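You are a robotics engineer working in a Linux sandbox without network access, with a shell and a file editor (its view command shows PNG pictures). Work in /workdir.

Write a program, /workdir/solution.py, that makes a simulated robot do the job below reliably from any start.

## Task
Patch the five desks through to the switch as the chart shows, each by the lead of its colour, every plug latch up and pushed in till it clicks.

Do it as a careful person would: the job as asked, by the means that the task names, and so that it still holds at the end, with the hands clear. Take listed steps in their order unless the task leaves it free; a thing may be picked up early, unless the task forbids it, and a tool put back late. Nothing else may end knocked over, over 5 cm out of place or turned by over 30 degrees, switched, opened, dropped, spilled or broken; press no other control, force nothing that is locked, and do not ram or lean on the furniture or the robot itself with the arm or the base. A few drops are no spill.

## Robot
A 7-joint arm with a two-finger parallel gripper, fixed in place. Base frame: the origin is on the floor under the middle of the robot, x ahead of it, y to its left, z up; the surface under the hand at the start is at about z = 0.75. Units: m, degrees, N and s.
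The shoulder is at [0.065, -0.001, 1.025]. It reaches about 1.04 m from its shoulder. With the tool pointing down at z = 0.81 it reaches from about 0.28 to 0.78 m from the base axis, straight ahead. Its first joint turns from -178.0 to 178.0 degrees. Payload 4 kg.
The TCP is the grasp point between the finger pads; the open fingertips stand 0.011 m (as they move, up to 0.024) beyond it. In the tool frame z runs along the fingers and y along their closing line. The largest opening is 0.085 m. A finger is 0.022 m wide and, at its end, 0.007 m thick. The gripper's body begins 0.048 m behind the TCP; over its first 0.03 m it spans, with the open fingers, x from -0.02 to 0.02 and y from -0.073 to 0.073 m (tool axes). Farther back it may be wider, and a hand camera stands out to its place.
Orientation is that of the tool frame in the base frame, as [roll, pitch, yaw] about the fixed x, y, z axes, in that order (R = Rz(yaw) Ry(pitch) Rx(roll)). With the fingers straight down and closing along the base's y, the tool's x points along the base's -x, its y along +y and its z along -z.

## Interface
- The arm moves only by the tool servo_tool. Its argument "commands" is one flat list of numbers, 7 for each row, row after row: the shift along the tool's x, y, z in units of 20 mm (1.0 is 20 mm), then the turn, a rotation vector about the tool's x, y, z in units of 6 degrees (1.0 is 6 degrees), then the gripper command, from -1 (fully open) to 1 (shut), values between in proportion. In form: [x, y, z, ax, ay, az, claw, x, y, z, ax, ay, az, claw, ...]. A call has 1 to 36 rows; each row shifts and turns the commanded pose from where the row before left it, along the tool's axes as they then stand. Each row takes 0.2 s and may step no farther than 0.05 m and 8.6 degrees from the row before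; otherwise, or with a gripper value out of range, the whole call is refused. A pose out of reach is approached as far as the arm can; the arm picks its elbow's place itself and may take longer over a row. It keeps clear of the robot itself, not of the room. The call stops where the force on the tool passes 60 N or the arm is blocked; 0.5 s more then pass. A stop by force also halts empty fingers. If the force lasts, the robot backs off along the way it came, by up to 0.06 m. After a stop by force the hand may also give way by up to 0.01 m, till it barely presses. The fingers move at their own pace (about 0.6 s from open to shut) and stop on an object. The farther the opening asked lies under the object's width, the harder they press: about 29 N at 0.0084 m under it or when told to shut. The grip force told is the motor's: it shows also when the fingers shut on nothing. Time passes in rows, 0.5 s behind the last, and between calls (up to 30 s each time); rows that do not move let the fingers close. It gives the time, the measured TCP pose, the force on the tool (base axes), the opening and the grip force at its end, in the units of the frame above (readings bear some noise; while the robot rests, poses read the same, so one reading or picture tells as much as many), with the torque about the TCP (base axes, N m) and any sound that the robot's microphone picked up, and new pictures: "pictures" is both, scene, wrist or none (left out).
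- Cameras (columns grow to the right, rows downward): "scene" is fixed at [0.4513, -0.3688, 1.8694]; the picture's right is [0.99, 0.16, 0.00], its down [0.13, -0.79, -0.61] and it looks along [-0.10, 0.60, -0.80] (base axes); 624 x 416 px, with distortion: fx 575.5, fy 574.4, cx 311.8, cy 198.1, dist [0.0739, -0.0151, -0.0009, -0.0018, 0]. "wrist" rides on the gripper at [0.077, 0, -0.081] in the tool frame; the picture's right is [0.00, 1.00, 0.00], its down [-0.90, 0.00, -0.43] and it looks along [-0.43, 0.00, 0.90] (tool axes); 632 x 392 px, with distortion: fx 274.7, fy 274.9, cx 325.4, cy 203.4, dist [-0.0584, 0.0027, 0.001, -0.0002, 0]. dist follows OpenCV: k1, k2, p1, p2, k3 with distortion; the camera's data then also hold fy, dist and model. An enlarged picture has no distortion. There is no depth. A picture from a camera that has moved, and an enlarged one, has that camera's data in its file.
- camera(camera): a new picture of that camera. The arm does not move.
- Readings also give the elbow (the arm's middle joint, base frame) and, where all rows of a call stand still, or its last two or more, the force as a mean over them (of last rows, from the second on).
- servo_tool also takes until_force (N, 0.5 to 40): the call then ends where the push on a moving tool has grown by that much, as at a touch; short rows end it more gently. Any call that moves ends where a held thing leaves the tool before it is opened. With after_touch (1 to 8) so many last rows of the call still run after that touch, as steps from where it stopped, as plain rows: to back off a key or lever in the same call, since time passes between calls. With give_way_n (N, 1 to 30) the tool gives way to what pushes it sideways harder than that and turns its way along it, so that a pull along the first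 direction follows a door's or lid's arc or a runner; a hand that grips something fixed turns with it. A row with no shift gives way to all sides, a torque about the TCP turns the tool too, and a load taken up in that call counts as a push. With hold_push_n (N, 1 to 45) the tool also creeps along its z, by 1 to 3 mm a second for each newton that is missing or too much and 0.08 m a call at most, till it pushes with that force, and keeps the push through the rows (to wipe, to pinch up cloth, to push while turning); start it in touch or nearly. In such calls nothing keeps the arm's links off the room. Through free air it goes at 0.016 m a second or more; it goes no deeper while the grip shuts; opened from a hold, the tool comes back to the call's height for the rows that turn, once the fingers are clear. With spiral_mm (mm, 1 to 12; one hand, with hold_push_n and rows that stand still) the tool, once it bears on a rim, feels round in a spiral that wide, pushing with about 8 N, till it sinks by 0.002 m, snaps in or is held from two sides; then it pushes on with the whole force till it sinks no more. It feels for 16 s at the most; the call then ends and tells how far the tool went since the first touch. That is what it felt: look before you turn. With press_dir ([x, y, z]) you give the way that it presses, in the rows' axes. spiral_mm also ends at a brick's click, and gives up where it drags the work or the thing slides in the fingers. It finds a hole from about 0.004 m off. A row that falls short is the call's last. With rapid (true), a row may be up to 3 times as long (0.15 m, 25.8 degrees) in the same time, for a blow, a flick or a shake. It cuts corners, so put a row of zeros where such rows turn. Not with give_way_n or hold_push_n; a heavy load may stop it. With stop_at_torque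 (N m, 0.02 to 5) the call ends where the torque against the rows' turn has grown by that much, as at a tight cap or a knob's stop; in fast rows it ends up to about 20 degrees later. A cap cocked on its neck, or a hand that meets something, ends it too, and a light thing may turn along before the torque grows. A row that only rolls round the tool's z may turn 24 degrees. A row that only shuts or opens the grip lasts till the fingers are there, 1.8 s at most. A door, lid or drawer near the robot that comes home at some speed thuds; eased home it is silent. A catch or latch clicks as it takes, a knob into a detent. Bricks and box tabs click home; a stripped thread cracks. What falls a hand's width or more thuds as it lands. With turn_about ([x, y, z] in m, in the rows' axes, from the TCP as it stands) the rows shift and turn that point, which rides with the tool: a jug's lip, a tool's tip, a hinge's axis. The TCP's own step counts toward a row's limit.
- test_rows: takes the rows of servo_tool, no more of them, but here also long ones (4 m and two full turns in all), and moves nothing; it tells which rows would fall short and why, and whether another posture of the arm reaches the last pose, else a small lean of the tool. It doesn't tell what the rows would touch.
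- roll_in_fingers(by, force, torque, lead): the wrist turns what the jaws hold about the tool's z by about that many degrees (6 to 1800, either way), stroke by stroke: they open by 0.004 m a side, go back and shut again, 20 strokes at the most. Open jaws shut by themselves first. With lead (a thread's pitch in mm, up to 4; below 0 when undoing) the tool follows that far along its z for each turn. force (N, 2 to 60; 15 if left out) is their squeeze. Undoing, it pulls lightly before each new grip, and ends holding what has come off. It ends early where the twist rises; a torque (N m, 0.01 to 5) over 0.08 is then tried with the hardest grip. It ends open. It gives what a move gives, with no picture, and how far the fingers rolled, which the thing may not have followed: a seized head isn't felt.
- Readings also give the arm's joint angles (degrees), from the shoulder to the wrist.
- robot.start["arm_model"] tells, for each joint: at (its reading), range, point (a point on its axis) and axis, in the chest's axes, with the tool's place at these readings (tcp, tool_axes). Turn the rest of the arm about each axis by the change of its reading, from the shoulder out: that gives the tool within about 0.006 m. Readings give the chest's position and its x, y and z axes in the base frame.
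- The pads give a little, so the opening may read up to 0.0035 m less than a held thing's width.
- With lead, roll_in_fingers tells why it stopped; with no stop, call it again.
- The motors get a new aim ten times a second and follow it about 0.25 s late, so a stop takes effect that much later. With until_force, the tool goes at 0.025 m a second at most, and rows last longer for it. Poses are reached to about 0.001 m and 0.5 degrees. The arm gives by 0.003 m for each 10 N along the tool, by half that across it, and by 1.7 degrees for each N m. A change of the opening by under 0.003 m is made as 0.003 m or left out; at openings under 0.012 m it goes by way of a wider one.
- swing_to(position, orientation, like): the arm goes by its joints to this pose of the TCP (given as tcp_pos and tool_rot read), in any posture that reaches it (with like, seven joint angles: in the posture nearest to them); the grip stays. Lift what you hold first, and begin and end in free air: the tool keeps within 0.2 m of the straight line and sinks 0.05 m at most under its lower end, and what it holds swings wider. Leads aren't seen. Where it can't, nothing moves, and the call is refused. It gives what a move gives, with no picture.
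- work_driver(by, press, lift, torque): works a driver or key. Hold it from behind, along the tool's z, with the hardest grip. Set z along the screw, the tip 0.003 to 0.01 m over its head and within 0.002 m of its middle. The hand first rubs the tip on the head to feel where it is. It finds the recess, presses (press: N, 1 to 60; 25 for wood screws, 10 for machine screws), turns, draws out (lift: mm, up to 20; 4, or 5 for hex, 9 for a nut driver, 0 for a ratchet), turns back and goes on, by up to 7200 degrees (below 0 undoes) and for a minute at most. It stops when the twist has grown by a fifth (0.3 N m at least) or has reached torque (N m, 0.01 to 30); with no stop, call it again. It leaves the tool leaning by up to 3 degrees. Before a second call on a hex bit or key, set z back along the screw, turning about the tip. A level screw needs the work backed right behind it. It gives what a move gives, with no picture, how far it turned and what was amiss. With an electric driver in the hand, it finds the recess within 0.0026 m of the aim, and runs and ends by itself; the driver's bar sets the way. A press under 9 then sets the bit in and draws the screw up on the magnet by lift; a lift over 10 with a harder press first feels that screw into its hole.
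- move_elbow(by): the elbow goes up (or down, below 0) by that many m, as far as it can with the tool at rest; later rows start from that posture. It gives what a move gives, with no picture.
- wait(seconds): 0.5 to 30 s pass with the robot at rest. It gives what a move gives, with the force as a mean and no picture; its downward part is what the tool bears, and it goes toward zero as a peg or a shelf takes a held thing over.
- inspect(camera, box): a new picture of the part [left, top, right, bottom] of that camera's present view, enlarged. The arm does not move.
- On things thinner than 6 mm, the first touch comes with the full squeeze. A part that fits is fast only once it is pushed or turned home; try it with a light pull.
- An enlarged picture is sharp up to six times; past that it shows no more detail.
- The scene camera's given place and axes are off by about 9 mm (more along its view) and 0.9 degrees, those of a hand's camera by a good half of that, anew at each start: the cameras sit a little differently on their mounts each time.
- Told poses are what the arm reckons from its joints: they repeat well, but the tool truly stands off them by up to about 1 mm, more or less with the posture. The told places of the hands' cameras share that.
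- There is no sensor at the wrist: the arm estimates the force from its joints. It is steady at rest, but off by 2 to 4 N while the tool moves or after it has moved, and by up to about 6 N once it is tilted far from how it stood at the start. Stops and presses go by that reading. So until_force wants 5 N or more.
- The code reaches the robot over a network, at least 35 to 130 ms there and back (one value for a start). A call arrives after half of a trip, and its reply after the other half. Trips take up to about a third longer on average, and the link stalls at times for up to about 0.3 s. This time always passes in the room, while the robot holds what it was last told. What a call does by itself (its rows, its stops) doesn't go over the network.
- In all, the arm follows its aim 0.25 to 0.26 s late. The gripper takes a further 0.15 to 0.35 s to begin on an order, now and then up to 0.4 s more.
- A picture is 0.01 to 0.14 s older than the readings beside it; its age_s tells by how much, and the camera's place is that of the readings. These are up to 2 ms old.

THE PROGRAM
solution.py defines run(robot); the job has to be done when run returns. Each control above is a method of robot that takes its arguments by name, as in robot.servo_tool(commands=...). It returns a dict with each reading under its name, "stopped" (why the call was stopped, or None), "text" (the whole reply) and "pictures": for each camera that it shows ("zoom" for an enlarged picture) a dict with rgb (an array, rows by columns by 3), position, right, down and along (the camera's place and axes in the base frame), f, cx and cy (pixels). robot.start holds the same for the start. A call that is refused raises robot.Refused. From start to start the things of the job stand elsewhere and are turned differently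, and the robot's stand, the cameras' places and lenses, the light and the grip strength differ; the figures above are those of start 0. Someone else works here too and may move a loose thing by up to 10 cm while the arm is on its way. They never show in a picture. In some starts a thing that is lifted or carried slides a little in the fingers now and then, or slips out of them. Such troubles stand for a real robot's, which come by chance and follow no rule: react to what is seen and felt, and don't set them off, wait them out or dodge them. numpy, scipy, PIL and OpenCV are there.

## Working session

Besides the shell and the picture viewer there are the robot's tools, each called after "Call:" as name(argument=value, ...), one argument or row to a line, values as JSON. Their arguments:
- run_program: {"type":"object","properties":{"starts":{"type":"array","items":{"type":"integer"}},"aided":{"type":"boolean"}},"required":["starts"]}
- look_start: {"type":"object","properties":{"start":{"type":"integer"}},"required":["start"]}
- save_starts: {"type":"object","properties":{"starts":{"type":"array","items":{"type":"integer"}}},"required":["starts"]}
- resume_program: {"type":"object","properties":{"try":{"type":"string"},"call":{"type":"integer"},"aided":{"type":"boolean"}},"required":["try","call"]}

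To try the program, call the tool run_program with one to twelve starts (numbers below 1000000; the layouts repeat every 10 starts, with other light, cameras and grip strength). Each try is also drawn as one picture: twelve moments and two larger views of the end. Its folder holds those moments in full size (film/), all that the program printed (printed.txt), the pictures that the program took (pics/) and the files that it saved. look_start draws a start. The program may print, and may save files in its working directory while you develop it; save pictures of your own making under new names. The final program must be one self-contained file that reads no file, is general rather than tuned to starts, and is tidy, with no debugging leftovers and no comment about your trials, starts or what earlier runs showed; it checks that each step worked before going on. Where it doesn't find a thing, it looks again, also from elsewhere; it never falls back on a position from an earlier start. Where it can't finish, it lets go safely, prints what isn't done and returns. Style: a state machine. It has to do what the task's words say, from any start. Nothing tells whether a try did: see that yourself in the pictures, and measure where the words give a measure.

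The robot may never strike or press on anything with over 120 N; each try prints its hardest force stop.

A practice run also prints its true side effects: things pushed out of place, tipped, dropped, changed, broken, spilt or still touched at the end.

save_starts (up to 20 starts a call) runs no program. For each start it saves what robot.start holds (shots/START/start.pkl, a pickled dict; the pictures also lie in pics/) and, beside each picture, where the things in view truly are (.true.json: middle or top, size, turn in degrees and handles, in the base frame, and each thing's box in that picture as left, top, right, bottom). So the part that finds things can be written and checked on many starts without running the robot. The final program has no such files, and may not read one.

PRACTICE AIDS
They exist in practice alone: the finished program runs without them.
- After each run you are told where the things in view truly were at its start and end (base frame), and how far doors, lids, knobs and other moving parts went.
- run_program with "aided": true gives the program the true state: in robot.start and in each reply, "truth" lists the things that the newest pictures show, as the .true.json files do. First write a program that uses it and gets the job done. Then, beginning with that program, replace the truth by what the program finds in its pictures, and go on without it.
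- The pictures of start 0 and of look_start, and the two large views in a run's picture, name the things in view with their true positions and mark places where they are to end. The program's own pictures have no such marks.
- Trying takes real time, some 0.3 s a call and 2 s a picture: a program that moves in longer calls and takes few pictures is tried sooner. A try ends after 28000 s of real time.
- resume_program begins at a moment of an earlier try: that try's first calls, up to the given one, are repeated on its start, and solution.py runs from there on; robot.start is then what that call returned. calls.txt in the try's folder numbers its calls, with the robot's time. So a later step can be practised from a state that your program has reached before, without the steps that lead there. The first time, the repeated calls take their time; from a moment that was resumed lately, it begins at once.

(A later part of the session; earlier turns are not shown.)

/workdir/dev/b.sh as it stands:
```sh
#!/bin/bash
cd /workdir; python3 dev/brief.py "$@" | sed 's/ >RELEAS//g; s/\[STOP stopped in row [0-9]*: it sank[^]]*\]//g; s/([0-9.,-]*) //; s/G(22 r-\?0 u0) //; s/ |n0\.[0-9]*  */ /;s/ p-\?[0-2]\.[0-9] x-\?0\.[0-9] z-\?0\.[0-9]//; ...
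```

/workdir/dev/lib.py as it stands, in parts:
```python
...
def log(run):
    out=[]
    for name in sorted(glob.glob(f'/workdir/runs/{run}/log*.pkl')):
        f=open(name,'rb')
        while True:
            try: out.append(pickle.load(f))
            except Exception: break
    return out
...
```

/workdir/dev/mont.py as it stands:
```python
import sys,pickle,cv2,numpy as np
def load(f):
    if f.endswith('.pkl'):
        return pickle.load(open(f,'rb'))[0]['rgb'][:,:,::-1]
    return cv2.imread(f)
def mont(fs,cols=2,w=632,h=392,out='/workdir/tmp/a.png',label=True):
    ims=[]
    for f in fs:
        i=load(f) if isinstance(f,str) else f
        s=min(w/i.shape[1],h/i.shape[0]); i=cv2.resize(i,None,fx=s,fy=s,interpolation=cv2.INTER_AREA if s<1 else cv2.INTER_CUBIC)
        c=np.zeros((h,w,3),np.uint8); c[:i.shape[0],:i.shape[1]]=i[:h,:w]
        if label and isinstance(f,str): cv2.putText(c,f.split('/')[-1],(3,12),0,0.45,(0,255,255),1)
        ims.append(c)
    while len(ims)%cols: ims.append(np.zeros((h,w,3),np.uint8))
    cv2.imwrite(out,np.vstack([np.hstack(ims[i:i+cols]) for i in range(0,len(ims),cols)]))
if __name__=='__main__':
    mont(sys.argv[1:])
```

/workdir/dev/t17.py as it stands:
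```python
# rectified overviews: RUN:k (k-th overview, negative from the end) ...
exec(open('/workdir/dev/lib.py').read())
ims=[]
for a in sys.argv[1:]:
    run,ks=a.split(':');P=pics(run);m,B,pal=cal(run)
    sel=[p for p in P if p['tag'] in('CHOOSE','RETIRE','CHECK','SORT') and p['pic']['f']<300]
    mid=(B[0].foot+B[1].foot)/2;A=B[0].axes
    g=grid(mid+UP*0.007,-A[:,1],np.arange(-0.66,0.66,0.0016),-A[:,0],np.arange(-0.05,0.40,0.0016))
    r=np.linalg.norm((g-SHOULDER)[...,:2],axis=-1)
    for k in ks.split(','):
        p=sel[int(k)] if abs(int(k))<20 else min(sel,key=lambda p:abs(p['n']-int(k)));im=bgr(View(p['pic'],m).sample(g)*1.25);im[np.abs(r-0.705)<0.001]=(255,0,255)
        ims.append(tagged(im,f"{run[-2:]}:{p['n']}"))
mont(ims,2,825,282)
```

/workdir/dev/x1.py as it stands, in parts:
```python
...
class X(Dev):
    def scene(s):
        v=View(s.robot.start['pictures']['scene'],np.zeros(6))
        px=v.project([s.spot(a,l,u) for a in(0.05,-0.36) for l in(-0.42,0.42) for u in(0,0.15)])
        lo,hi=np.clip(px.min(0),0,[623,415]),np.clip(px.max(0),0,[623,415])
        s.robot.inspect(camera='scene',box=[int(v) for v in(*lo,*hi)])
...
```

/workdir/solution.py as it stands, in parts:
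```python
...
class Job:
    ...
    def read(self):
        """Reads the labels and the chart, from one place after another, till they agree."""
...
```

```bash
cd /workdir && cat dev/calls.py; python3 dev/calls.py 029_start185 226 241 | cut -c1-200; python3 dev/calls.py 029_start195 226 241 | cut -c1-200; cat src/b_arm.py
```

```text
exec(open('/workdir/dev/lib.py').read())
L=log(sys.argv[1]);a,b=int(sys.argv[2]),int(sys.argv[3]);m,B,pal=cal(sys.argv[1]);A=B[0].axes;mid=(B[0].foot+B[1].foot)/2
for n,name,k,tag,r in L:
    if a<=n<=b and 'tcp_pos' in r:
        print(n,tag,name,len(k.get('commands',[]))//7,{x:(np.round(y,2).tolist()) for x,y in k.items() if x!='commands'},'t',r['time_s'],np.round((r['tcp_pos']-mid)@A*1e3,1),r['tool_rot'],'F',np.round(r['contact_force']@A,1),'T',r['torque'],'gap',r['finger_gap'],r['grip_force'],'q',r['joint angles'],r.get('heard') or '',(r['stopped'] or '')[:60])
226 HOIST servo_tool 14 {'until_force': 7} t 567.5 [-195.7  501.5   25.9] [-180.0, 12.0, -172.0] F [-0.4 -0.1  1.3] T [-0.02, 0.14, -0.09] gap 0.0189 0.2 q [47.2, 70.5, -38.3, 46.0, -130.3, -68.2, -71
227 HOIST servo_tool 1 {} t 568.2 [-195.7  501.7   25.9] [-180.0, 12.0, -172.0] F [-0.2  0.1  0.7] T [-0.01, 0.13, -0.1] gap 0.0189 0.0 q [47.2, 70.4, -38.3, 46.1, -130.3, -68.2, -71.1]  
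228 HOIST servo_tool 1 {} t 569.4 [-195.7  501.7   26.1] [-180.0, 12.0, -172.0] F [-0.5  0.5  1.2] T [-0.07, 0.11, -0.11] gap 0.0039 26.7 q [47.2, 70.4, -38.3, 46.1, -130.3, -68.2, -71.1]  
229 HOIST servo_tool 7 {'until_force': 9} t 574.3 [-192.7  475.7  120.1] [180.0, 12.0, -171.5] F [-0.9 -0.3  0.1] T [-0.01, -0.05, -0.11] gap 0.0039 26.5 q [44.1, 61.8, -41.1, 48.6, -132.5, -74.6, -68
230 HOIST servo_tool 9 {'until_force': 9} t 580.5 [-189.3  456.2  250.6] [180.0, 12.0, -171.5] F [ 1.4 -0.1  0.8] T [-0.05, 0.32, -0.13] gap 0.0039 27.1 q [45.0, 55.1, -43.4, 37.0, -135.0, -89.7, -60.
231 HOIST servo_tool 10 {'until_force': 9} t 587.3 [-178.3  376.9  370.8] [180.0, 12.0, -172.0] F [ 1.4 -2.1 -0.5] T [0.23, 0.48, -0.16] gap 0.0039 26.9 q [39.4, 45.9, -45.9, 32.8, -137.0, -101.3, -53
232 HOIST servo_tool 5 {} t 588.9 [-211.1  340.3  370.1] [179.8, 0.0, -171.8] F [-2.1  1.6 -0.3] T [-0.2, -0.1, -0.07] gap 0.0036 26.8 q [35.1, 46.5, -49.7, 31.3, -144.1, -110.0, -51.9]  
233 HOIST servo_tool 34 {} t 596.2 [-209.5 -335.5  370.4] [-180.0, 11.5, -179.9] F [-0.7 -0.8 -0.2] T [0.09, 0.06, -0.06] gap 0.0036 27.1 q [-75.2, 22.6, -58.6, 76.6, -164.7, -80.3, 19.4]  
234 HOIST servo_tool 3 {} t 597.4 [-209.2 -355.3  370.4] [180.0, 12.0, 179.6] F [ 1.4 -0.6 -0.9] T [-0.11, 0.28, -0.09] gap 0.0036 27.1 q [-75.8, 24.0, -57.9, 74.8, -164.1, -80.6, 20.7]  
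235 HOIST servo_tool 4 {} t 598.8 [-210.2 -344.8  335.4] [180.0, 12.0, 179.6] F [ 0.9 -1.5  0. ] T [0.14, 0.23, 0.0] gap 0.0036 27.1 q [-76.6, 23.7, -58.0, 82.0, -164.0, -73.9, 19.6]  
236 HOIST servo_tool 6 {} t 600.6 [-209.4 -275.   305.2] [180.0, 12.0, 179.6] F [ 0.3 -1.3 -0.6] T [0.2, 0.04, 0.0] gap 0.0036 26.5 q [-76.6, 20.6, -63.9, 93.2, -163.4, -66.3, 10.5]  
237 HOIST servo_tool 8 {} t 602.8 [-210.6 -185.3  229.8] [-179.8, 9.6, 179.9] F [ 1.4 -0.4  0.7] T [0.05, 0.21, -0.07] gap 0.0036 26.5 q [-62.4, 20.5, -60.2, 106.9, -159.0, -54.4, -5.8]  
238 HOIST servo_tool 9 {} t 605.1 [-210.8 -105.2  119.7] [179.9, 4.9, 179.8] F [ 0.  -1.  -0.1] T [0.13, 0.12, 0.11] gap 0.0036 26.7 q [-37.3, 30.4, -47.2, 115.4, -146.2, -42.7, -30.0]  
239 HOIST servo_tool 7 {'until_force': 9} t 609.6 [-210.6  -64.9   42.3] [-180.0, 0.0, 179.8] F [ 0.5 -0.1  1. ] T [0.02, 0.16, -0.01] gap 0.0036 26.4 q [-23.4, 40.8, -38.2, 115.0, -139.3, -38.2, -41.
240 HOIST servo_tool 1 {} t 610.8 [-210.5  -64.9   42.3] [-180.0, 0.0, 179.9] F [ 0.4 -0.4  0. ] T [0.0, 0.14, 0.04] gap 0.0195 0.0 q [-23.4, 40.8, -38.2, 115.0, -139.3, -38.2, -41.5]  
241 CHOOSE servo_tool 5 {'until_force': 11} t 615.3 [-210.2  -65.   129.7] [-180.0, 0.0, 179.8] F [ 1.1 -0.2 -0.6] T [0.03, 0.27, -0.12] gap 0.0195 0.1 q [-30.3, 32.2, -47.6, 109.8, -149.7, -51.3, -32
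226 HOIST servo_tool 14 {'until_force': 7} t 573.5 [-181.3  500.2   26.1] [-180.0, 14.1, -175.9] F [0.2 0.6 1.2] T [-0.03, 0.36, 0.16] gap 0.0189 0.1 q [48.0, 70.7, -35.9, 44.6, -130.2, -68.0, -74.3] 
227 HOIST servo_tool 1 {} t 574.3 [-181.2  500.3   26.1] [179.9, 14.2, -175.9] F [0.2 0.9 0.7] T [-0.03, 0.34, 0.16] gap 0.0189 0.1 q [48.0, 70.7, -35.9, 44.7, -130.2, -68.0, -74.4]  
228 HOIST servo_tool 1 {} t 575.7 [-181.2  500.2   26.2] [-180.0, 14.2, -175.9] F [0.5 1.3 0.7] T [-0.12, 0.37, 0.13] gap 0.004 30.6 q [48.0, 70.7, -35.9, 44.7, -130.2, -68.0, -74.4]  
229 HOIST servo_tool 7 {'until_force': 9} t 580.5 [-179.3  475.5  120.2] [-179.9, 13.9, -176.1] F [-1.8  0.7 -2.8] T [-0.18, -0.26, 0.08] gap 0.004 30.3 q [45.4, 62.2, -38.5, 46.6, -132.4, -74.8, -71.
230 HOIST servo_tool 9 {'until_force': 9} t 586.7 [-177.4  455.8  249.6] [-179.9, 14.0, -176.1] F [-0.2  0.2 -1.8] T [0.05, -0.11, -0.13] gap 0.004 30.5 q [46.1, 55.6, -40.8, 35.4, -134.6, -89.6, -64.
231 HOIST servo_tool 10 {'until_force': 9} t 593.6 [-172.3  376.4  370.5] [-179.9, 14.0, -176.1] F [-0.8  3.2 -2.5] T [-0.3, -0.05, -0.17] gap 0.004 31.1 q [40.3, 45.4, -43.5, 33.4, -136.7, -100.2, -5
232 HOIST servo_tool 5 {} t 595.2 [-209.   335.2  370.6] [-180.0, 0.1, -176.1] F [-0.6  1.6 -1.1] T [-0.08, 0.07, 0.21] gap 0.004 30.6 q [34.8, 46.0, -48.1, 31.8, -145.2, -109.7, -55.5]  
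233 HOIST servo_tool 34 {} t 602.6 [-210.3 -335.3  370. ] [180.0, 13.3, 179.8] F [ 0.5  3.  -1.1] T [-0.43, 0.12, -0.01] gap 0.004 31.0 q [-75.4, 19.9, -54.7, 78.7, -169.0, -77.3, 22.7]  
234 HOIST servo_tool 3 {} t 603.9 [-210.6 -354.6  369.8] [-179.8, 14.0, 179.8] F [ 1.   0.9 -0.5] T [-0.07, 0.05, 0.18] gap 0.004 30.8 q [-78.6, 22.5, -58.7, 77.3, -166.0, -77.5, 22.4]  
235 HOIST servo_tool 4 {} t 605.4 [-210.5 -344.6  335. ] [-179.8, 13.9, 179.8] F [-0.3  2.5  0.6] T [-0.29, 0.08, 0.13] gap 0.004 30.5 q [-82.5, 25.4, -66.4, 84.1, -160.7, -72.1, 16.9]  
236 HOIST servo_tool 6 {} t 607.2 [-210.4 -275.   305.1] [-179.9, 14.0, 179.7] F [ 0.4  1.  -1.7] T [0.02, -0.01, 0.03] gap 0.004 30.3 q [-82.7, 22.4, -72.0, 95.2, -160.1, -64.6, 7.7]  
237 HOIST servo_tool 8 {} t 609.3 [-209.8 -184.6  230.6] [180.0, 11.5, 179.6] F [-0.2  2.6 -0.2] T [-0.32, 0.03, -0.1] gap 0.004 30.6 q [-67.1, 21.6, -66.2, 108.4, -156.1, -52.9, -8.8]  
238 HOIST servo_tool 9 {} t 611.7 [-210.3 -105.4  120.5] [-180.0, 5.6, 179.5] F [-0.1  1.1 -1.1] T [0.03, -0.01, 0.32] gap 0.004 30.9 q [-39.3, 31.2, -50.4, 116.0, -143.2, -43.1, -33.4]  
239 HOIST servo_tool 7 {'until_force': 9} t 616.2 [-210.5  -64.7   42.7] [-179.9, -0.2, 179.5] F [-0.8  0.5 -2. ] T [-0.15, -0.12, 0.11] gap 0.004 30.7 q [-25.0, 41.9, -41.1, 114.6, -136.9, -40.1, -44
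240 HOIST servo_tool 1 {} t 617.8 [-210.5  -64.7   42.7] [-179.9, -0.2, 179.5] F [-0.9  0.5 -1.6] T [-0.15, -0.14, 0.11] gap 0.0201 0.0 q [-25.0, 41.9, -41.1, 114.6, -136.9, -40.1, -44.2]  
241 CHOOSE servo_tool 5 {'until_force': 11} t 622.2 [-210.5  -64.7  129.8] [-179.9, -0.2, 179.5] F [-0.9  2.7 -1.1] T [-0.35, -0.01, 0.14] gap 0.0201 0.1 q [-31.7, 33.5, -50.5, 109.5, -147.6, -52.7, -
class Arm:
    """Absolute moves on top of the robot's relative rows."""

    def __init__(self, robot):
        self.robot = robot
        self.claw = -1.0
        self.heard = ""
        self.note(robot.start)
        self.aim_here()

    def note(self, reply):
        self.pos = np.array(reply["tcp_pos"], float)
        self.axes = Rotation.from_euler("xyz", reply["tool_rot"], degrees=True).as_matrix()
        self.force = np.array(reply["contact_force"], float)
        self.gap = reply["finger_gap"]
        self.joints = reply["joint angles"]
        self.stopped = reply["stopped"]
        self.fell_short = any(key.startswith("out of reach") for key in reply)
        self.heard += str(reply.get("heard") or "")

    def aim_here(self):
        self.aim, self.aim_axes = self.pos.copy(), self.axes.copy()

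    @property
    def heading(self):
        return bearing(self.aim_axes[:, 1]) - 90

    @property
    def lean(self):
        z = self.aim_axes[:, 2]
        return math.degrees(math.atan2(z @ level_axes(self.heading)[:, 0], -z[2]))

    def follow(self, poses, rest=1, **options):
        """Runs through the poses, one row each.  True if nothing stopped the move."""
        while poses:
            batch, poses = poses[:34], poses[34:]
            rows, pos, axes = [], self.aim, self.aim_axes
            for to, to_axes in batch:
                turn = Rotation.from_matrix(axes.T @ to_axes).as_rotvec(degrees=True)
                rows += [*(axes.T @ (to - pos) / 0.02), *(turn / 6), self.claw]
                pos, axes = to, to_axes
            if not poses:
                rows += [0, 0, 0, 0, 0, 0, self.claw] * rest
            self.note(self.robot.servo_tool(commands=[float(r) for r in rows], **options))
            if self.stopped and "row's line" in self.stopped:
                way = unit(pos - self.aim)
                self.aim = self.aim + way * ((self.pos - self.aim) @ way)
                if not np.allclose(axes, self.aim_axes, atol=0.01):
                    self.aim_axes = self.axes.copy()
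                return False
            if self.stopped or self.fell_short:
                self.aim_here()
                return False
            self.aim, self.aim_axes = pos.copy(), axes.copy()
        if np.linalg.norm(self.force) < 6:
            # The commanded pose isn't reported; unloaded readings scatter round it.
            slip = Rotation.from_matrix(self.aim_axes.T @ self.axes).as_rotvec()
            self.aim = self.aim + 0.3 * (self.pos - self.aim)
            self.aim_axes = self.aim_axes @ Rotation.from_rotvec(0.3 * slip).as_matrix()
        return True

    def line(self, to, axes=None, step=0.03, **options):
        """A straight move, with at most a small turn."""
        axes = self.aim_axes if axes is None else axes
        turn = Rotation.from_matrix(self.aim_axes.T @ axes).as_rotvec()
        n = max(1, math.ceil(np.linalg.norm(to - self.aim) / step),
                math.ceil(math.degrees(np.linalg.norm(turn)) / 5))
        return self.follow([(self.aim + (to - self.aim) * s,
                             self.aim_axes @ Rotation.from_rotvec(turn * s).as_matrix())
                            for s in np.arange(1, n + 1) / n], **options)

    def turn_to(self, to, heading):
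        """The turn to that pose which doesn't pass the heading that faces the robot."""
        before, after = bearing(self.aim - SHOULDER), bearing(to - SHOULDER)
        return wrap(heading - after) - wrap(self.heading - before) + wrap(after - before)

    def travel(self, to, heading, lean=0.0, step=0.04, spin=7.5, **options):
        """A move with any turn."""
        turn, tilt = self.turn_to(to, heading), lean - self.lean
        roll = Rotation.from_matrix(tool_axes(self.heading, self.lean).T @ self.aim_axes)
        angle = math.hypot(turn, tilt) + math.degrees(roll.magnitude())
        n = max(1, math.ceil(np.linalg.norm(to - self.aim) / step), math.ceil(angle / spin))
        return self.follow([(self.aim + (to - self.aim) * s,
                             tool_axes(self.heading + turn * s, self.lean + tilt * s)
                             @ Rotation.from_rotvec(roll.as_rotvec() * (1 - s)).as_matrix())
                            for s in np.arange(1, n + 1) / n], rest=2, **options)

    def rise_to(self, z, step=0.03):
        return self.aim[2] >= z or self.line(np.append(self.aim[:2], z), step=step, rest=0)

    def touch(self, way, force=6.0):
        """Moves along `way` till it meets something.  True if it did."""
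        return not self.line(self.aim + way, step=4 * MM, rest=0, until_force=force)

    def open_to(self, gap):
        claw = 1 - 2 * gap / FULL_GAP
        if claw != self.claw:
            self.claw = claw
            self.follow([(self.aim, self.aim_axes)], rest=0)

    def press(self, way, force, rows, **options):
        """Pushes along `way` (base axes) with a steady force."""
        if self.follow([(self.aim, self.aim_axes)] * rows, rest=0, hold_push_n=force,
                       press_dir=[float(v) for v in self.aim_axes.T @ way], **options):
            self.aim = self.aim + way * ((self.pos - self.aim - GIVE * self.force) @ way)

    def relax(self, way):
        """Takes a push along `way` off."""
        self.line(self.aim + way * (GIVE * self.force @ way), step=6 * MM)

    def reset_posture(self):
        """Elbow up and away from the mast, and the last joint mid-range when the camera is behind the fingers."""
        azimuth = bearing(self.pos - SHOULDER)
        for reach, height, lean in ((0.42, 1.12, 0), (0.5, 1.15, 20), (0.35, 1.2, 10), (0.58, 1.25, 50)):
            for side in (-1, 1):
                pos = SHOULDER * [1, 1, 0] + level_axes(azimuth) @ [reach, 0, height]
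                rot = Rotation.from_matrix(tool_axes(azimuth, lean)).as_euler("xyz", degrees=True)
                like = [azimuth + side * 20, 25, side * 30, 85, side * 160, -75, 0]
                try:
                    self.note(self.robot.swing_to(position=pos.tolist(), orientation=rot.tolist(), like=like))
                except self.robot.Refused:
                    continue
                self.aim_here()
                if self.joints[5] < 0:
                    return True
        return False

    def raise_elbow(self):
        try:
            self.note(self.robot.move_elbow(by=0.3))
        except self.robot.Refused:
            pass
```

```bash
cd /workdir && sed -n 228,236p runs/029_start185/calls.txt | cut -c1-120; cat dev/lib.py; cat > dev/mkrep.py <<'E'
# solution that repeats logged calls a..b of a run, with pictures
exec(open('/workdir/dev/lib.py').read())
L=log(sys.argv[1]);a,b=int(sys.argv[2]),int(sys.argv[3])
C=[(name,k) for n,name,k,tag,r in L if a<=n<=b]
open('/workdir/solution.py','w').write(f'''C={C!r}
def run(robot):
    for name,k in C:
        if name=='servo_tool': k=dict(k,pictures='both')
        getattr(robot,name)(**k)
''')
E
python3 dev/mkrep.py 029_start185 229 241; wc -c solution.py
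```

```text
228 569.4 s servo_tool
229 574.3 s servo_tool
230 580.5 s servo_tool
231 587.3 s servo_tool
232 588.9 s servo_tool
233 596.2 s servo_tool
234 597.4 s servo_tool
235 598.8 s servo_tool
236 600.6 s servo_tool
import glob,pickle,sys,time,json
sys.path.insert(0,'/workdir/dev')
from mont import mont
for f in sorted(glob.glob('/workdir/src/*.py')): exec(compile(open(f).read(),f,'exec'))
def log(run):
    out=[]
    for name in sorted(glob.glob(f'/workdir/runs/{run}/log*.pkl')):
        f=open(name,'rb')
        while True:
            try: out.append(pickle.load(f))
            except Exception: break
    return out
def pics(run):
    L=log(run);out=[];last=None
    for n,name,k,tag,rep in L:
        if 'tcp_pos' in rep:last=rep
        for c,p in (rep.get('pictures') or {}).items(): out.append(dict(n=n,tag=tag,pic=p,rep=last,truth=rep.get('truth')))
    return out
def cal(run):
    d=pickle.load(open(f'/workdir/runs/{run}/cal.pkl','rb'));return d[0],[Box(*x) for x in d[1]]
def bgr(a): return np.clip(a,0,255).astype(np.uint8)[:,:,::-1].copy()
COL=[(0,200,230),(200,80,20),(30,30,200),(60,160,40),(0,120,255)]
def draw_plan(pl,plugs=()):
    im=np.full(pl.leads.shape+(3,),200,np.uint8);im[pl.leads==HIDDEN]=60
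    for k in range(5):im[pl.leads==k]=COL[k]
    for p in plugs:
        q=pl.cells([p.at(x,y) for x,y in((-BOOT[0],-BOOT[1]),(BOOT[0],-BOOT[1]),(NOSE[0],0),(BOOT[0],BOOT[1]),(-BOOT[0],BOOT[1]))])
        cv2.polylines(im,[q.round().astype(np.int32)],True,(0,0,0))
    im=np.ascontiguousarray(im.transpose(1,0,2)[::-1,::-1])
    return im
def draw_plug(im,v,p,col=(0,255,255)):
    for s in BOOT_SHAPES+[block(np.zeros(3),np.eye(3),[BOOT[0],-NOSE[1],NOSE[2]],NOSE)]:
        h=cv2.convexHull(v.project(p.pos+s@p.axes.T).astype(np.float32))
        cv2.polylines(im,[(h*16).astype(np.int32)],True,col,1,cv2.LINE_AA,4)
    return im
def cal(run):
    d=pickle.load(open(f'/workdir/runs/{run}/cal.pkl','rb'));return d[0],[Box(*x) for x in d[1]],(Palette(d[2],d[3]) if len(d)>2 else None)
def tagged(im,t):
    im=im.copy();cv2.putText(im,str(t),(4,22),0,0.8,(0,0,0),4);cv2.putText(im,str(t),(4,22),0,0.8,(0,255,255),2);return im
def states(run):
    out=[];f=open(f'/workdir/runs/{run}/states.pkl','rb')
    while True:
        try: out.append(pickle.load(f))
        except Exception: return out
def rot(rep): return Rotation.from_euler('xyz',rep['tool_rot'],degrees=True).as_matrix()
np.set_printoptions(precision=2,suppress=True,linewidth=200)
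def load_ov(name):
    d=pickle.load(open(f'/workdir/tmp/ov/{name}.pkl','rb'));B=[Box(*b) for b in d['B']];pal=Palette(*d['pal'])
    socks=[Socket(l,B[b],k,'',f) for l,b,k,f,_ in d['socks']];vs=[View(p,d['m']) for p in d['pics']]
    bench=Bench(B);bench.survey_table(vs[-1])
    side=round(((vs[-1].pos-bench.middle)@bench.axes)[1]/0.15)*0.15
    pl=Plan(vs,pal,bench,[s.seat() for s in socks if s.filled],bench.spot(-0.15,side),bench.axes,(0.24,0.62),MM)
    T={k:[t for t in d['truth'] or [] if t['name']==colour_name(pal.hues[k])+' plug' and t['centre'][2]<0.777] for k in range(5)}
    return pl,socks,T,vs
def top(vs,B,half=0.45):
    mid=(B[0].foot+B[1].foot)/2;A=B[0].axes
    g=grid(mid+UP*0.007,-A[:,1],np.arange(-half,half,0.001),-A[:,0],np.arange(-0.04,0.36,0.001));im=np.zeros(g.shape,np.float32)
    for v in vs[::-1]:
        ok=v.shows(g);im[ok]=v.sample(g)[ok]
    return bgr(im*1.2),lambda p:np.stack([half*1e3-(np.asarray(p)-mid)@A[:,1]*1e3,40-(np.asarray(p)-mid)@A[:,0]*1e3],-1)
def mark(im,px,p,col=(255,0,255)):
    cv2.polylines(im,[px([p.at(x,y) for x,y in((-BOOT[0],-BOOT[1]),(BOOT[0],-BOOT[1]),(NOSE[0],0),(BOOT[0],BOOT[1]),(-BOOT[0],BOOT[1]))]).round().astype(np.int32)],True,col)
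    if p.cable is not None and len(p.cable): cv2.polylines(im,[px(p.cable).round().astype(np.int32)],False,(255,255,255))
13138 solution.py
```

Call:
resume_program(
  try="029_start185",
  call=228,
  aided=true,
)

```text
start 185: the program ran to its end; ended at 616 s after 13 calls; force stops 0; side effects: none; picture: runs/030_start185/film.png
truly, at the start (base frame, m): yellow patch lead middle [0.603, -0.126, 0.753]; yellow plug middle [0.546, 0.02, 0.756], turned 24.0 degrees; yellow plug middle [0.584, 0.037, 0.756], turned 24.0 degrees; blue patch lead middle [0.37, -0.124, 0.752]; blue plug middle [0.434, 0.024, 0.756], turned -31.0 degrees; blue plug middle [0.47, 0.003, 0.756], turned -31.0 degrees; red patch lead middle [0.632, 0.365, 0.753]; red plug middle [0.608, 0.21, 0.756], turned 169.0 degrees; red plug middle [0.649, 0.202, 0.756], turned 169.0 degrees; green patch lead middle [0.475, 0.395, 0.754]; green plug middle [0.472, 0.235, 0.756], turned -175.0 degrees; green plug middle [0.499, 0.234, 0.756], turned -178.0 degrees; orange patch lead middle [0.427, 0.279, 0.753]; orange plug middle [0.399, 0.116, 0.756], turned 177.0 degrees; orange plug middle [0.441, 0.122, 0.756], turned 176.0 degrees
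truly, at the end (base frame, m): yellow patch lead middle [0.574, -0.308, 0.753]; yellow plug middle [0.557, -0.153, 0.756], turned 8.0 degrees; yellow plug middle [0.598, -0.144, 0.756], turned 7.0 degrees; blue patch lead middle [0.505, 0.159, 0.761]; blue plug middle [0.65, 0.291, 0.78], turned -90.0 degrees; blue plug middle [0.65, 0.029, 0.78], turned -90.0 degrees; red patch lead middle [0.517, 0.08, 0.764]; red plug middle [0.651, -0.085, 0.78], turned -90.0 degrees; red plug middle [0.65, 0.253, 0.78], turned -89.0 degrees; green patch lead middle [0.356, -0.062, 0.676]; green plug middle [0.35, -0.029, 0.439], turned 115.0 degrees; green plug middle [0.367, -0.27, 0.757], turned -160.0 degrees; orange patch lead middle [0.408, 0.436, 0.753]; orange plug middle [0.403, 0.272, 0.756], turned -176.0 degrees; orange plug middle [0.447, 0.283, 0.756], turned -175.0 degrees; patch chart middle [0.875, 0.084, 0.883], turned -90.0 degrees
```

```bash
cd /workdir && ls runs/030_start185/pics | head -8; python3 - <<'E'
import glob,cv2,sys
sys.path.insert(0,'dev')
from mont import mont
f=sorted(glob.glob('runs/030_start185/pics/*wrist.png'));print(len(f))
s=sorted(glob.glob('runs/030_start185/pics/*scene.png'))
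k=[2,3,4,5,6,7,8,9,10]
k=[i+len(f)-13 for i in k]
mont([cv2.imread(f[i]) for i in k],3,540,335)
E
```

```text
270_scene.json
270_scene.png
270_wrist.json
270_wrist.png
271_scene.json
271_scene.png
271_wrist.json
271_wrist.png
13
```

View /workdir/tmp/a.png

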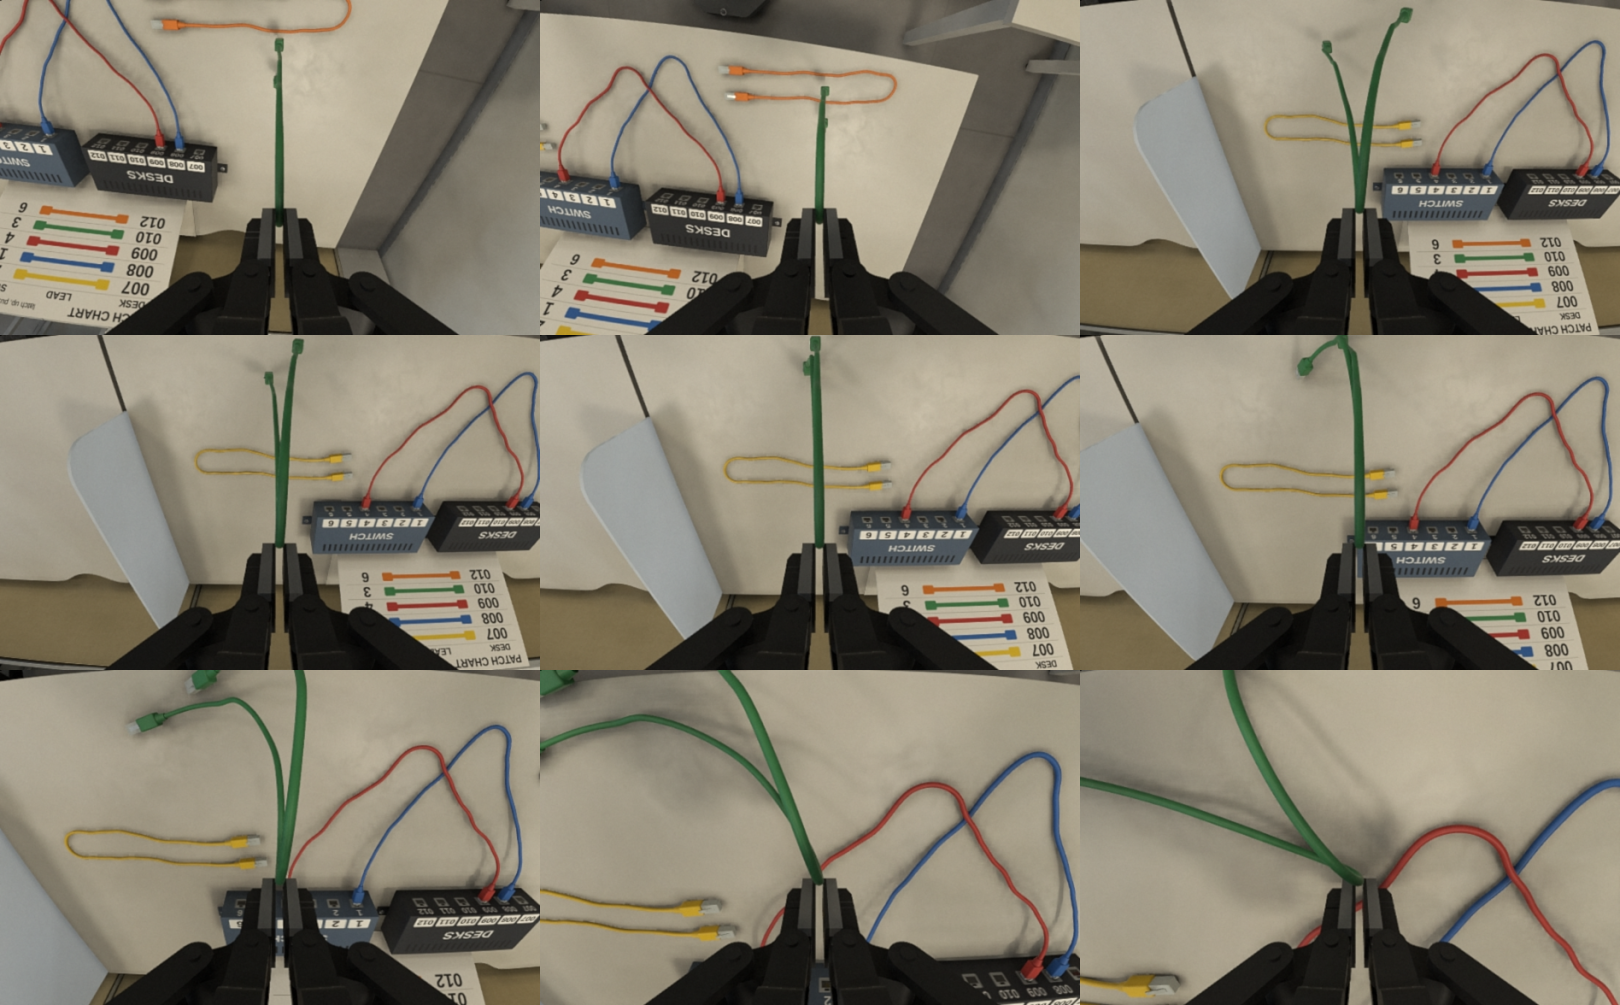

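```bash
cd /workdir && python3 dev/mkrep.py 029_start185 229 233 && python3 - <<'E'
s=open('solution.py').read().replace("k=dict(k,pictures='both')","pass")
s+='''
    import time
    for w in (0,4,6):
        if w: robot.wait(seconds=w)
        out=[]
        for i in range(10):
            r=robot.camera(camera='wrist')
            P=sorted([t['centre'] for t in r['truth'] if t['name']=='green plug'],key=lambda c:c[0])
            out.append((r.get('time_s'),[round(1e3*sum(p[j] for p in P)/len(P)) for j in (0,1)]))
        print(out)
'''
open('solution.py','w').write(s)
E
```

```text
(no output)
```

Call:
resume_program(
  try="029_start185",
  call=228,
  aided=true,
)

```text
start 185: the program ran to its end; ended at 610 s after 37 calls; force stops 0; side effects: patch green lead is still touched; picture: runs/031_start185/film.png
truly, at the start (base frame, m): yellow patch lead middle [0.603, -0.126, 0.753]; yellow plug middle [0.546, 0.02, 0.756], turned 24.0 degrees; yellow plug middle [0.584, 0.037, 0.756], turned 24.0 degrees; blue patch lead middle [0.37, -0.124, 0.752]; blue plug middle [0.434, 0.024, 0.756], turned -31.0 degrees; blue plug middle [0.47, 0.003, 0.756], turned -31.0 degrees; red patch lead middle [0.632, 0.365, 0.753]; red plug middle [0.608, 0.21, 0.756], turned 169.0 degrees; red plug middle [0.649, 0.202, 0.756], turned 169.0 degrees; green patch lead middle [0.475, 0.395, 0.754]; green plug middle [0.472, 0.235, 0.756], turned -175.0 degrees; green plug middle [0.499, 0.234, 0.756], turned -178.0 degrees; orange patch lead middle [0.427, 0.279, 0.753]; orange plug middle [0.399, 0.116, 0.756], turned 177.0 degrees; orange plug middle [0.441, 0.122, 0.756], turned 176.0 degrees
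truly, at the end (base frame, m): yellow patch lead middle [0.574, -0.308, 0.753]; yellow plug middle [0.557, -0.153, 0.756], turned 8.0 degrees; yellow plug middle [0.598, -0.144, 0.756], turned 7.0 degrees; blue patch lead middle [0.505, 0.159, 0.761]; blue plug middle [0.65, 0.291, 0.78], turned -90.0 degrees; blue plug middle [0.65, 0.029, 0.78], turned -90.0 degrees; red patch lead middle [0.517, 0.08, 0.764]; red plug middle [0.651, -0.085, 0.78], turned -90.0 degrees; red plug middle [0.65, 0.253, 0.78], turned -89.0 degrees; green patch lead middle [0.404, -0.25, 0.98]; green plug middle [0.365, -0.251, 0.849], turned -180.0 degrees; green plug middle [0.401, -0.251, 0.796], turned -179.0 degrees; orange patch lead middle [0.408, 0.436, 0.753]; orange plug middle [0.403, 0.272, 0.756], turned -176.0 degrees; orange plug middle [0.447, 0.283, 0.756], turned -175.0 degrees
[(None, [384, -224]), (None, [384, -226]), (None, [384, -228]), (None, [384, -230]), (None, [384, -231]), (None, [384, -233]), (None, [384, -234]), (None, [384, -235]), (None, [384, -236]), (None, [384, -237])]
[(None, [384, -250]), (None, [384, -250]), (None, [384, -250]), (None, [384, -250]), (None, [384, -250]), (None, [384, -250]), (None, [384, -250]), (None, [384, -251]), (None, [384, -251]), (None, [384, -251])]
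[(None, [383, -251]), (None, [383, -251]), (None, [383, -251]), (None, [383, -251]), (None, [383, -251]), (None, [383, -251]), (None, [383, -251]), (None, [383, -251]), (None, [383, -251]), (None, [383, -251])]
```

```bash
cd /workdir && grep -n "order\|shunt\|hoist" runs/029_start192/notes.txt | head -14 | cut -c1-210; python3 dev/t17.py 029_start192:0,38,52,252,280,308,327,352 029_start182:0,52; W=150 dev/b.sh 029_start182
```

```text
3:    [24] order 4 2 3 1 0 [0.0, 16.3, 22.3, 33.0, 29.7] [0.0, 16.3, 22.3, 33.0, 42.4] [(0, {1}), (1, {0}), (2, {3}), (3, {2}), (4, set())]
4:    [24] shunt 0 [ -99.4 -397.8   24.5] [-270.4 -501.8   24.5] -21 0 [ -94.5 -291.4 -118.4 -275.7]
7:    [37] order 4 2 3 0 1 [0.0, 16.3, 22.3, 14.4, 23.0] [0.0, 16.3, 22.3, 14.4, 28.9] [(0, {1}), (1, {0}), (2, {3}), (3, {2}), (4, set())]
8:    [37] shunt 1 [-164.8 -362.8   24.5] [-271.  -500.    24.5] -19 0 [-230.1 -224.7 -185.2 -241.8]
11:    [52] order 4 2 3 0 1 [0.0, 16.3, 22.3, 14.0, 14.0] [0.0, 16.3, 22.3, 14.0, 14.0] [(0, {1}), (1, {0}), (2, {3}), (3, {2}), (4, set())]
12:    [52] hoist 101 False
27:    [80] order 4 2 3 0 1 [2.5, 16.6, 24.4, 14.0, 14.0] [2.5, 16.6, 24.4, 14.0, 14.0] [(0, {1}), (1, {0}), (2, {3}), (3, {2, 4}), (4, set())]
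42:    [111] order 2 3 0 1 [16.3, 22.3, 14.0, 14.0] [16.3, 22.3, 14.0, 14.0] [(0, {1}), (1, {0}), (2, {3}), (3, {2}), (4, set())]
57:    [139] order 2 3 0 1 [18.2, 24.2, 14.0, 14.0] [18.2, 24.2, 14.0, 14.0] [(0, {1}), (1, {0}), (2, {3}), (3, {2}), (4, set())]
76:    [169] order 2 3 0 1 [24.8, 37.8, 14.0, 14.0] [24.8, 37.8, 14.0, 14.0] [(0, {1}), (1, {0}), (2, {3}), (3, {2}), (4, set())]
84:    [190] order 3 2 0 1 [16.7, 29.7, 14.0, 14.0] [16.7, 29.7, 14.0, 14.0] [(0, {1}), (1, {0}), (2, {3}), (3, {2}), (4, set())]
99:    [219] order 2 0 1 [0.0, 14.0, 14.0] [0.0, 14.0, 14.0] [(0, {1}), (1, {0}), (2, set()), (3, {2}), (4, set())]
116:    [252] order 0 1 [14.0, 14.0] [14.0, 14.0] [(0, {1}), (1, {0}), (2, set()), (3, {2}), (4, set())]
133:    [280] order 0 1 [21.4, 15.4] [21.4, 15.4] [(0, {1}), (1, {0}), (2, set()), (3, {2}), (4, set())]
===== 029_start182
 SH0 SH1 h-0 [hoist 107 False]
52 ora>012; 78 ora>6; 107 red>009; 134 gre>010 -65 None >PICK
136 gre>3; 162 red>4 30 None >PICK
164 TOW red>4 30 tow [-87.6 8.3] PULL [-172.2 -76.9] 43 g4.0
181 gre>010 25 LOW |a0.68 p5.6 x0.5 z0.0 k0.0 m7 P17 P24! S-0.2k2.0(s0.51)
209 red>4; 238 yel>2; 264 blu>1 125 cov G(19 r0 u48) g7.6
278 blu>1 125 cov None >PICK
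280 blu>008 125 h5 |a0.65 p-5.1 x0.1 z0.7 k0.0 m2  sp9 P17! S0.5k2.0(s0.54)
309 yel>007 45 None >PICK
311 TOW yel>007 45 tow [-194.9 -163.1] PULL [-244.3 -356.9] 47 g3.6
328 yel>007 50 None >PICK
330 TOW yel>007 50 tow [-247.8 -139.2] PULL [-229.7 -338.4] 51 g4.0
346 yel>007 55 s0.79 ROLL-18 cov None >PICK
348 TOW yel>007 55 s0.79 tow [-192.3 -258.6] PULL [-193.2 -318.6] 16 g3.6
364 yel>007 75 cov None >PICK
366 TOW yel>007 75 tow [-232.5 -249.6] PULL [-217.7 -286.8] 12 g4.0
382 yel>007 70 cov G(19 r0 u18) LOW |a0.53 p10.9 x1.4 z7.2 k0.0 NONOSE t90 m-5 >ENTER m-2 sp-1 >ALIGN |a0.74 k0.0 NONOSE NOJACK m-1 sp2 >ALIGN |a0.66 
437 blu>1 35 cov None >PICK
439 TOW blu>1 35 tow [-281.8 103.4] PULL [-93.4 -10.2] -31 g4.0
456 blu>1 20 cov G(22 r0 u24) LOW OK
484 TOW yel>007 -120 s0.68 tow [-295.6 -20.8] SWING [-232.5 -110.3] 25 g3.2
502 yel>007 -90 s0.74 t25 >PICK
504 TOW yel>007 -90 s0.74 tow [-184.4 -23.8] SWING [-210.3 -100.] 0 g0.0
517 yel>007 -90 s0.76 t27 >PICK
519 TOW yel>007 -90 s0.76 tow [-186.6 -21.9] SWING [-225.3 -110.7] 0 g0.0
532 yel>007 -90 s0.74 t27 >PICK
534 TOW yel>007 -90 s0.74 tow [-84.7 -77.] PULL [-193.8 -356.5] -81 g3.2
550 TOW yel>007 -120 s0.70 tow [-299.9 -72.5] SWING [-236.4 -111.1] 25 g3.2 [heard thud [-0.1, -0.1, -0.1]]
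567 yel>007 75 t111 h4 g18.0 >GRIP h4 g18.4
588 TOW yel>007 75 tow [-172.7 -167.4] SWING [-223.9 -218.] 0 g3.6
606 yel>007 45 ROLL120 t98 >TURN_O [turn 180 [-60.0]] SHORT
630 yel>007 135 ROLL-20 G(22 r-8 u0) t112 |a0.47 p-6.0 x1.0 z5.1 k0.0 NONOSE NOJACK m0  sp0 >ALIGN |a0.52 p-14.1 x-0.4 z-0.2 k0.0 >SET_DO [heard thud 
660 yel>007 85 ROLL-25 G(22 r-13 u0) t90 |a0.56 k0.0 m1  sp10 P17! CHECKS [time 1865.5 calls 710 rounds 30]
```

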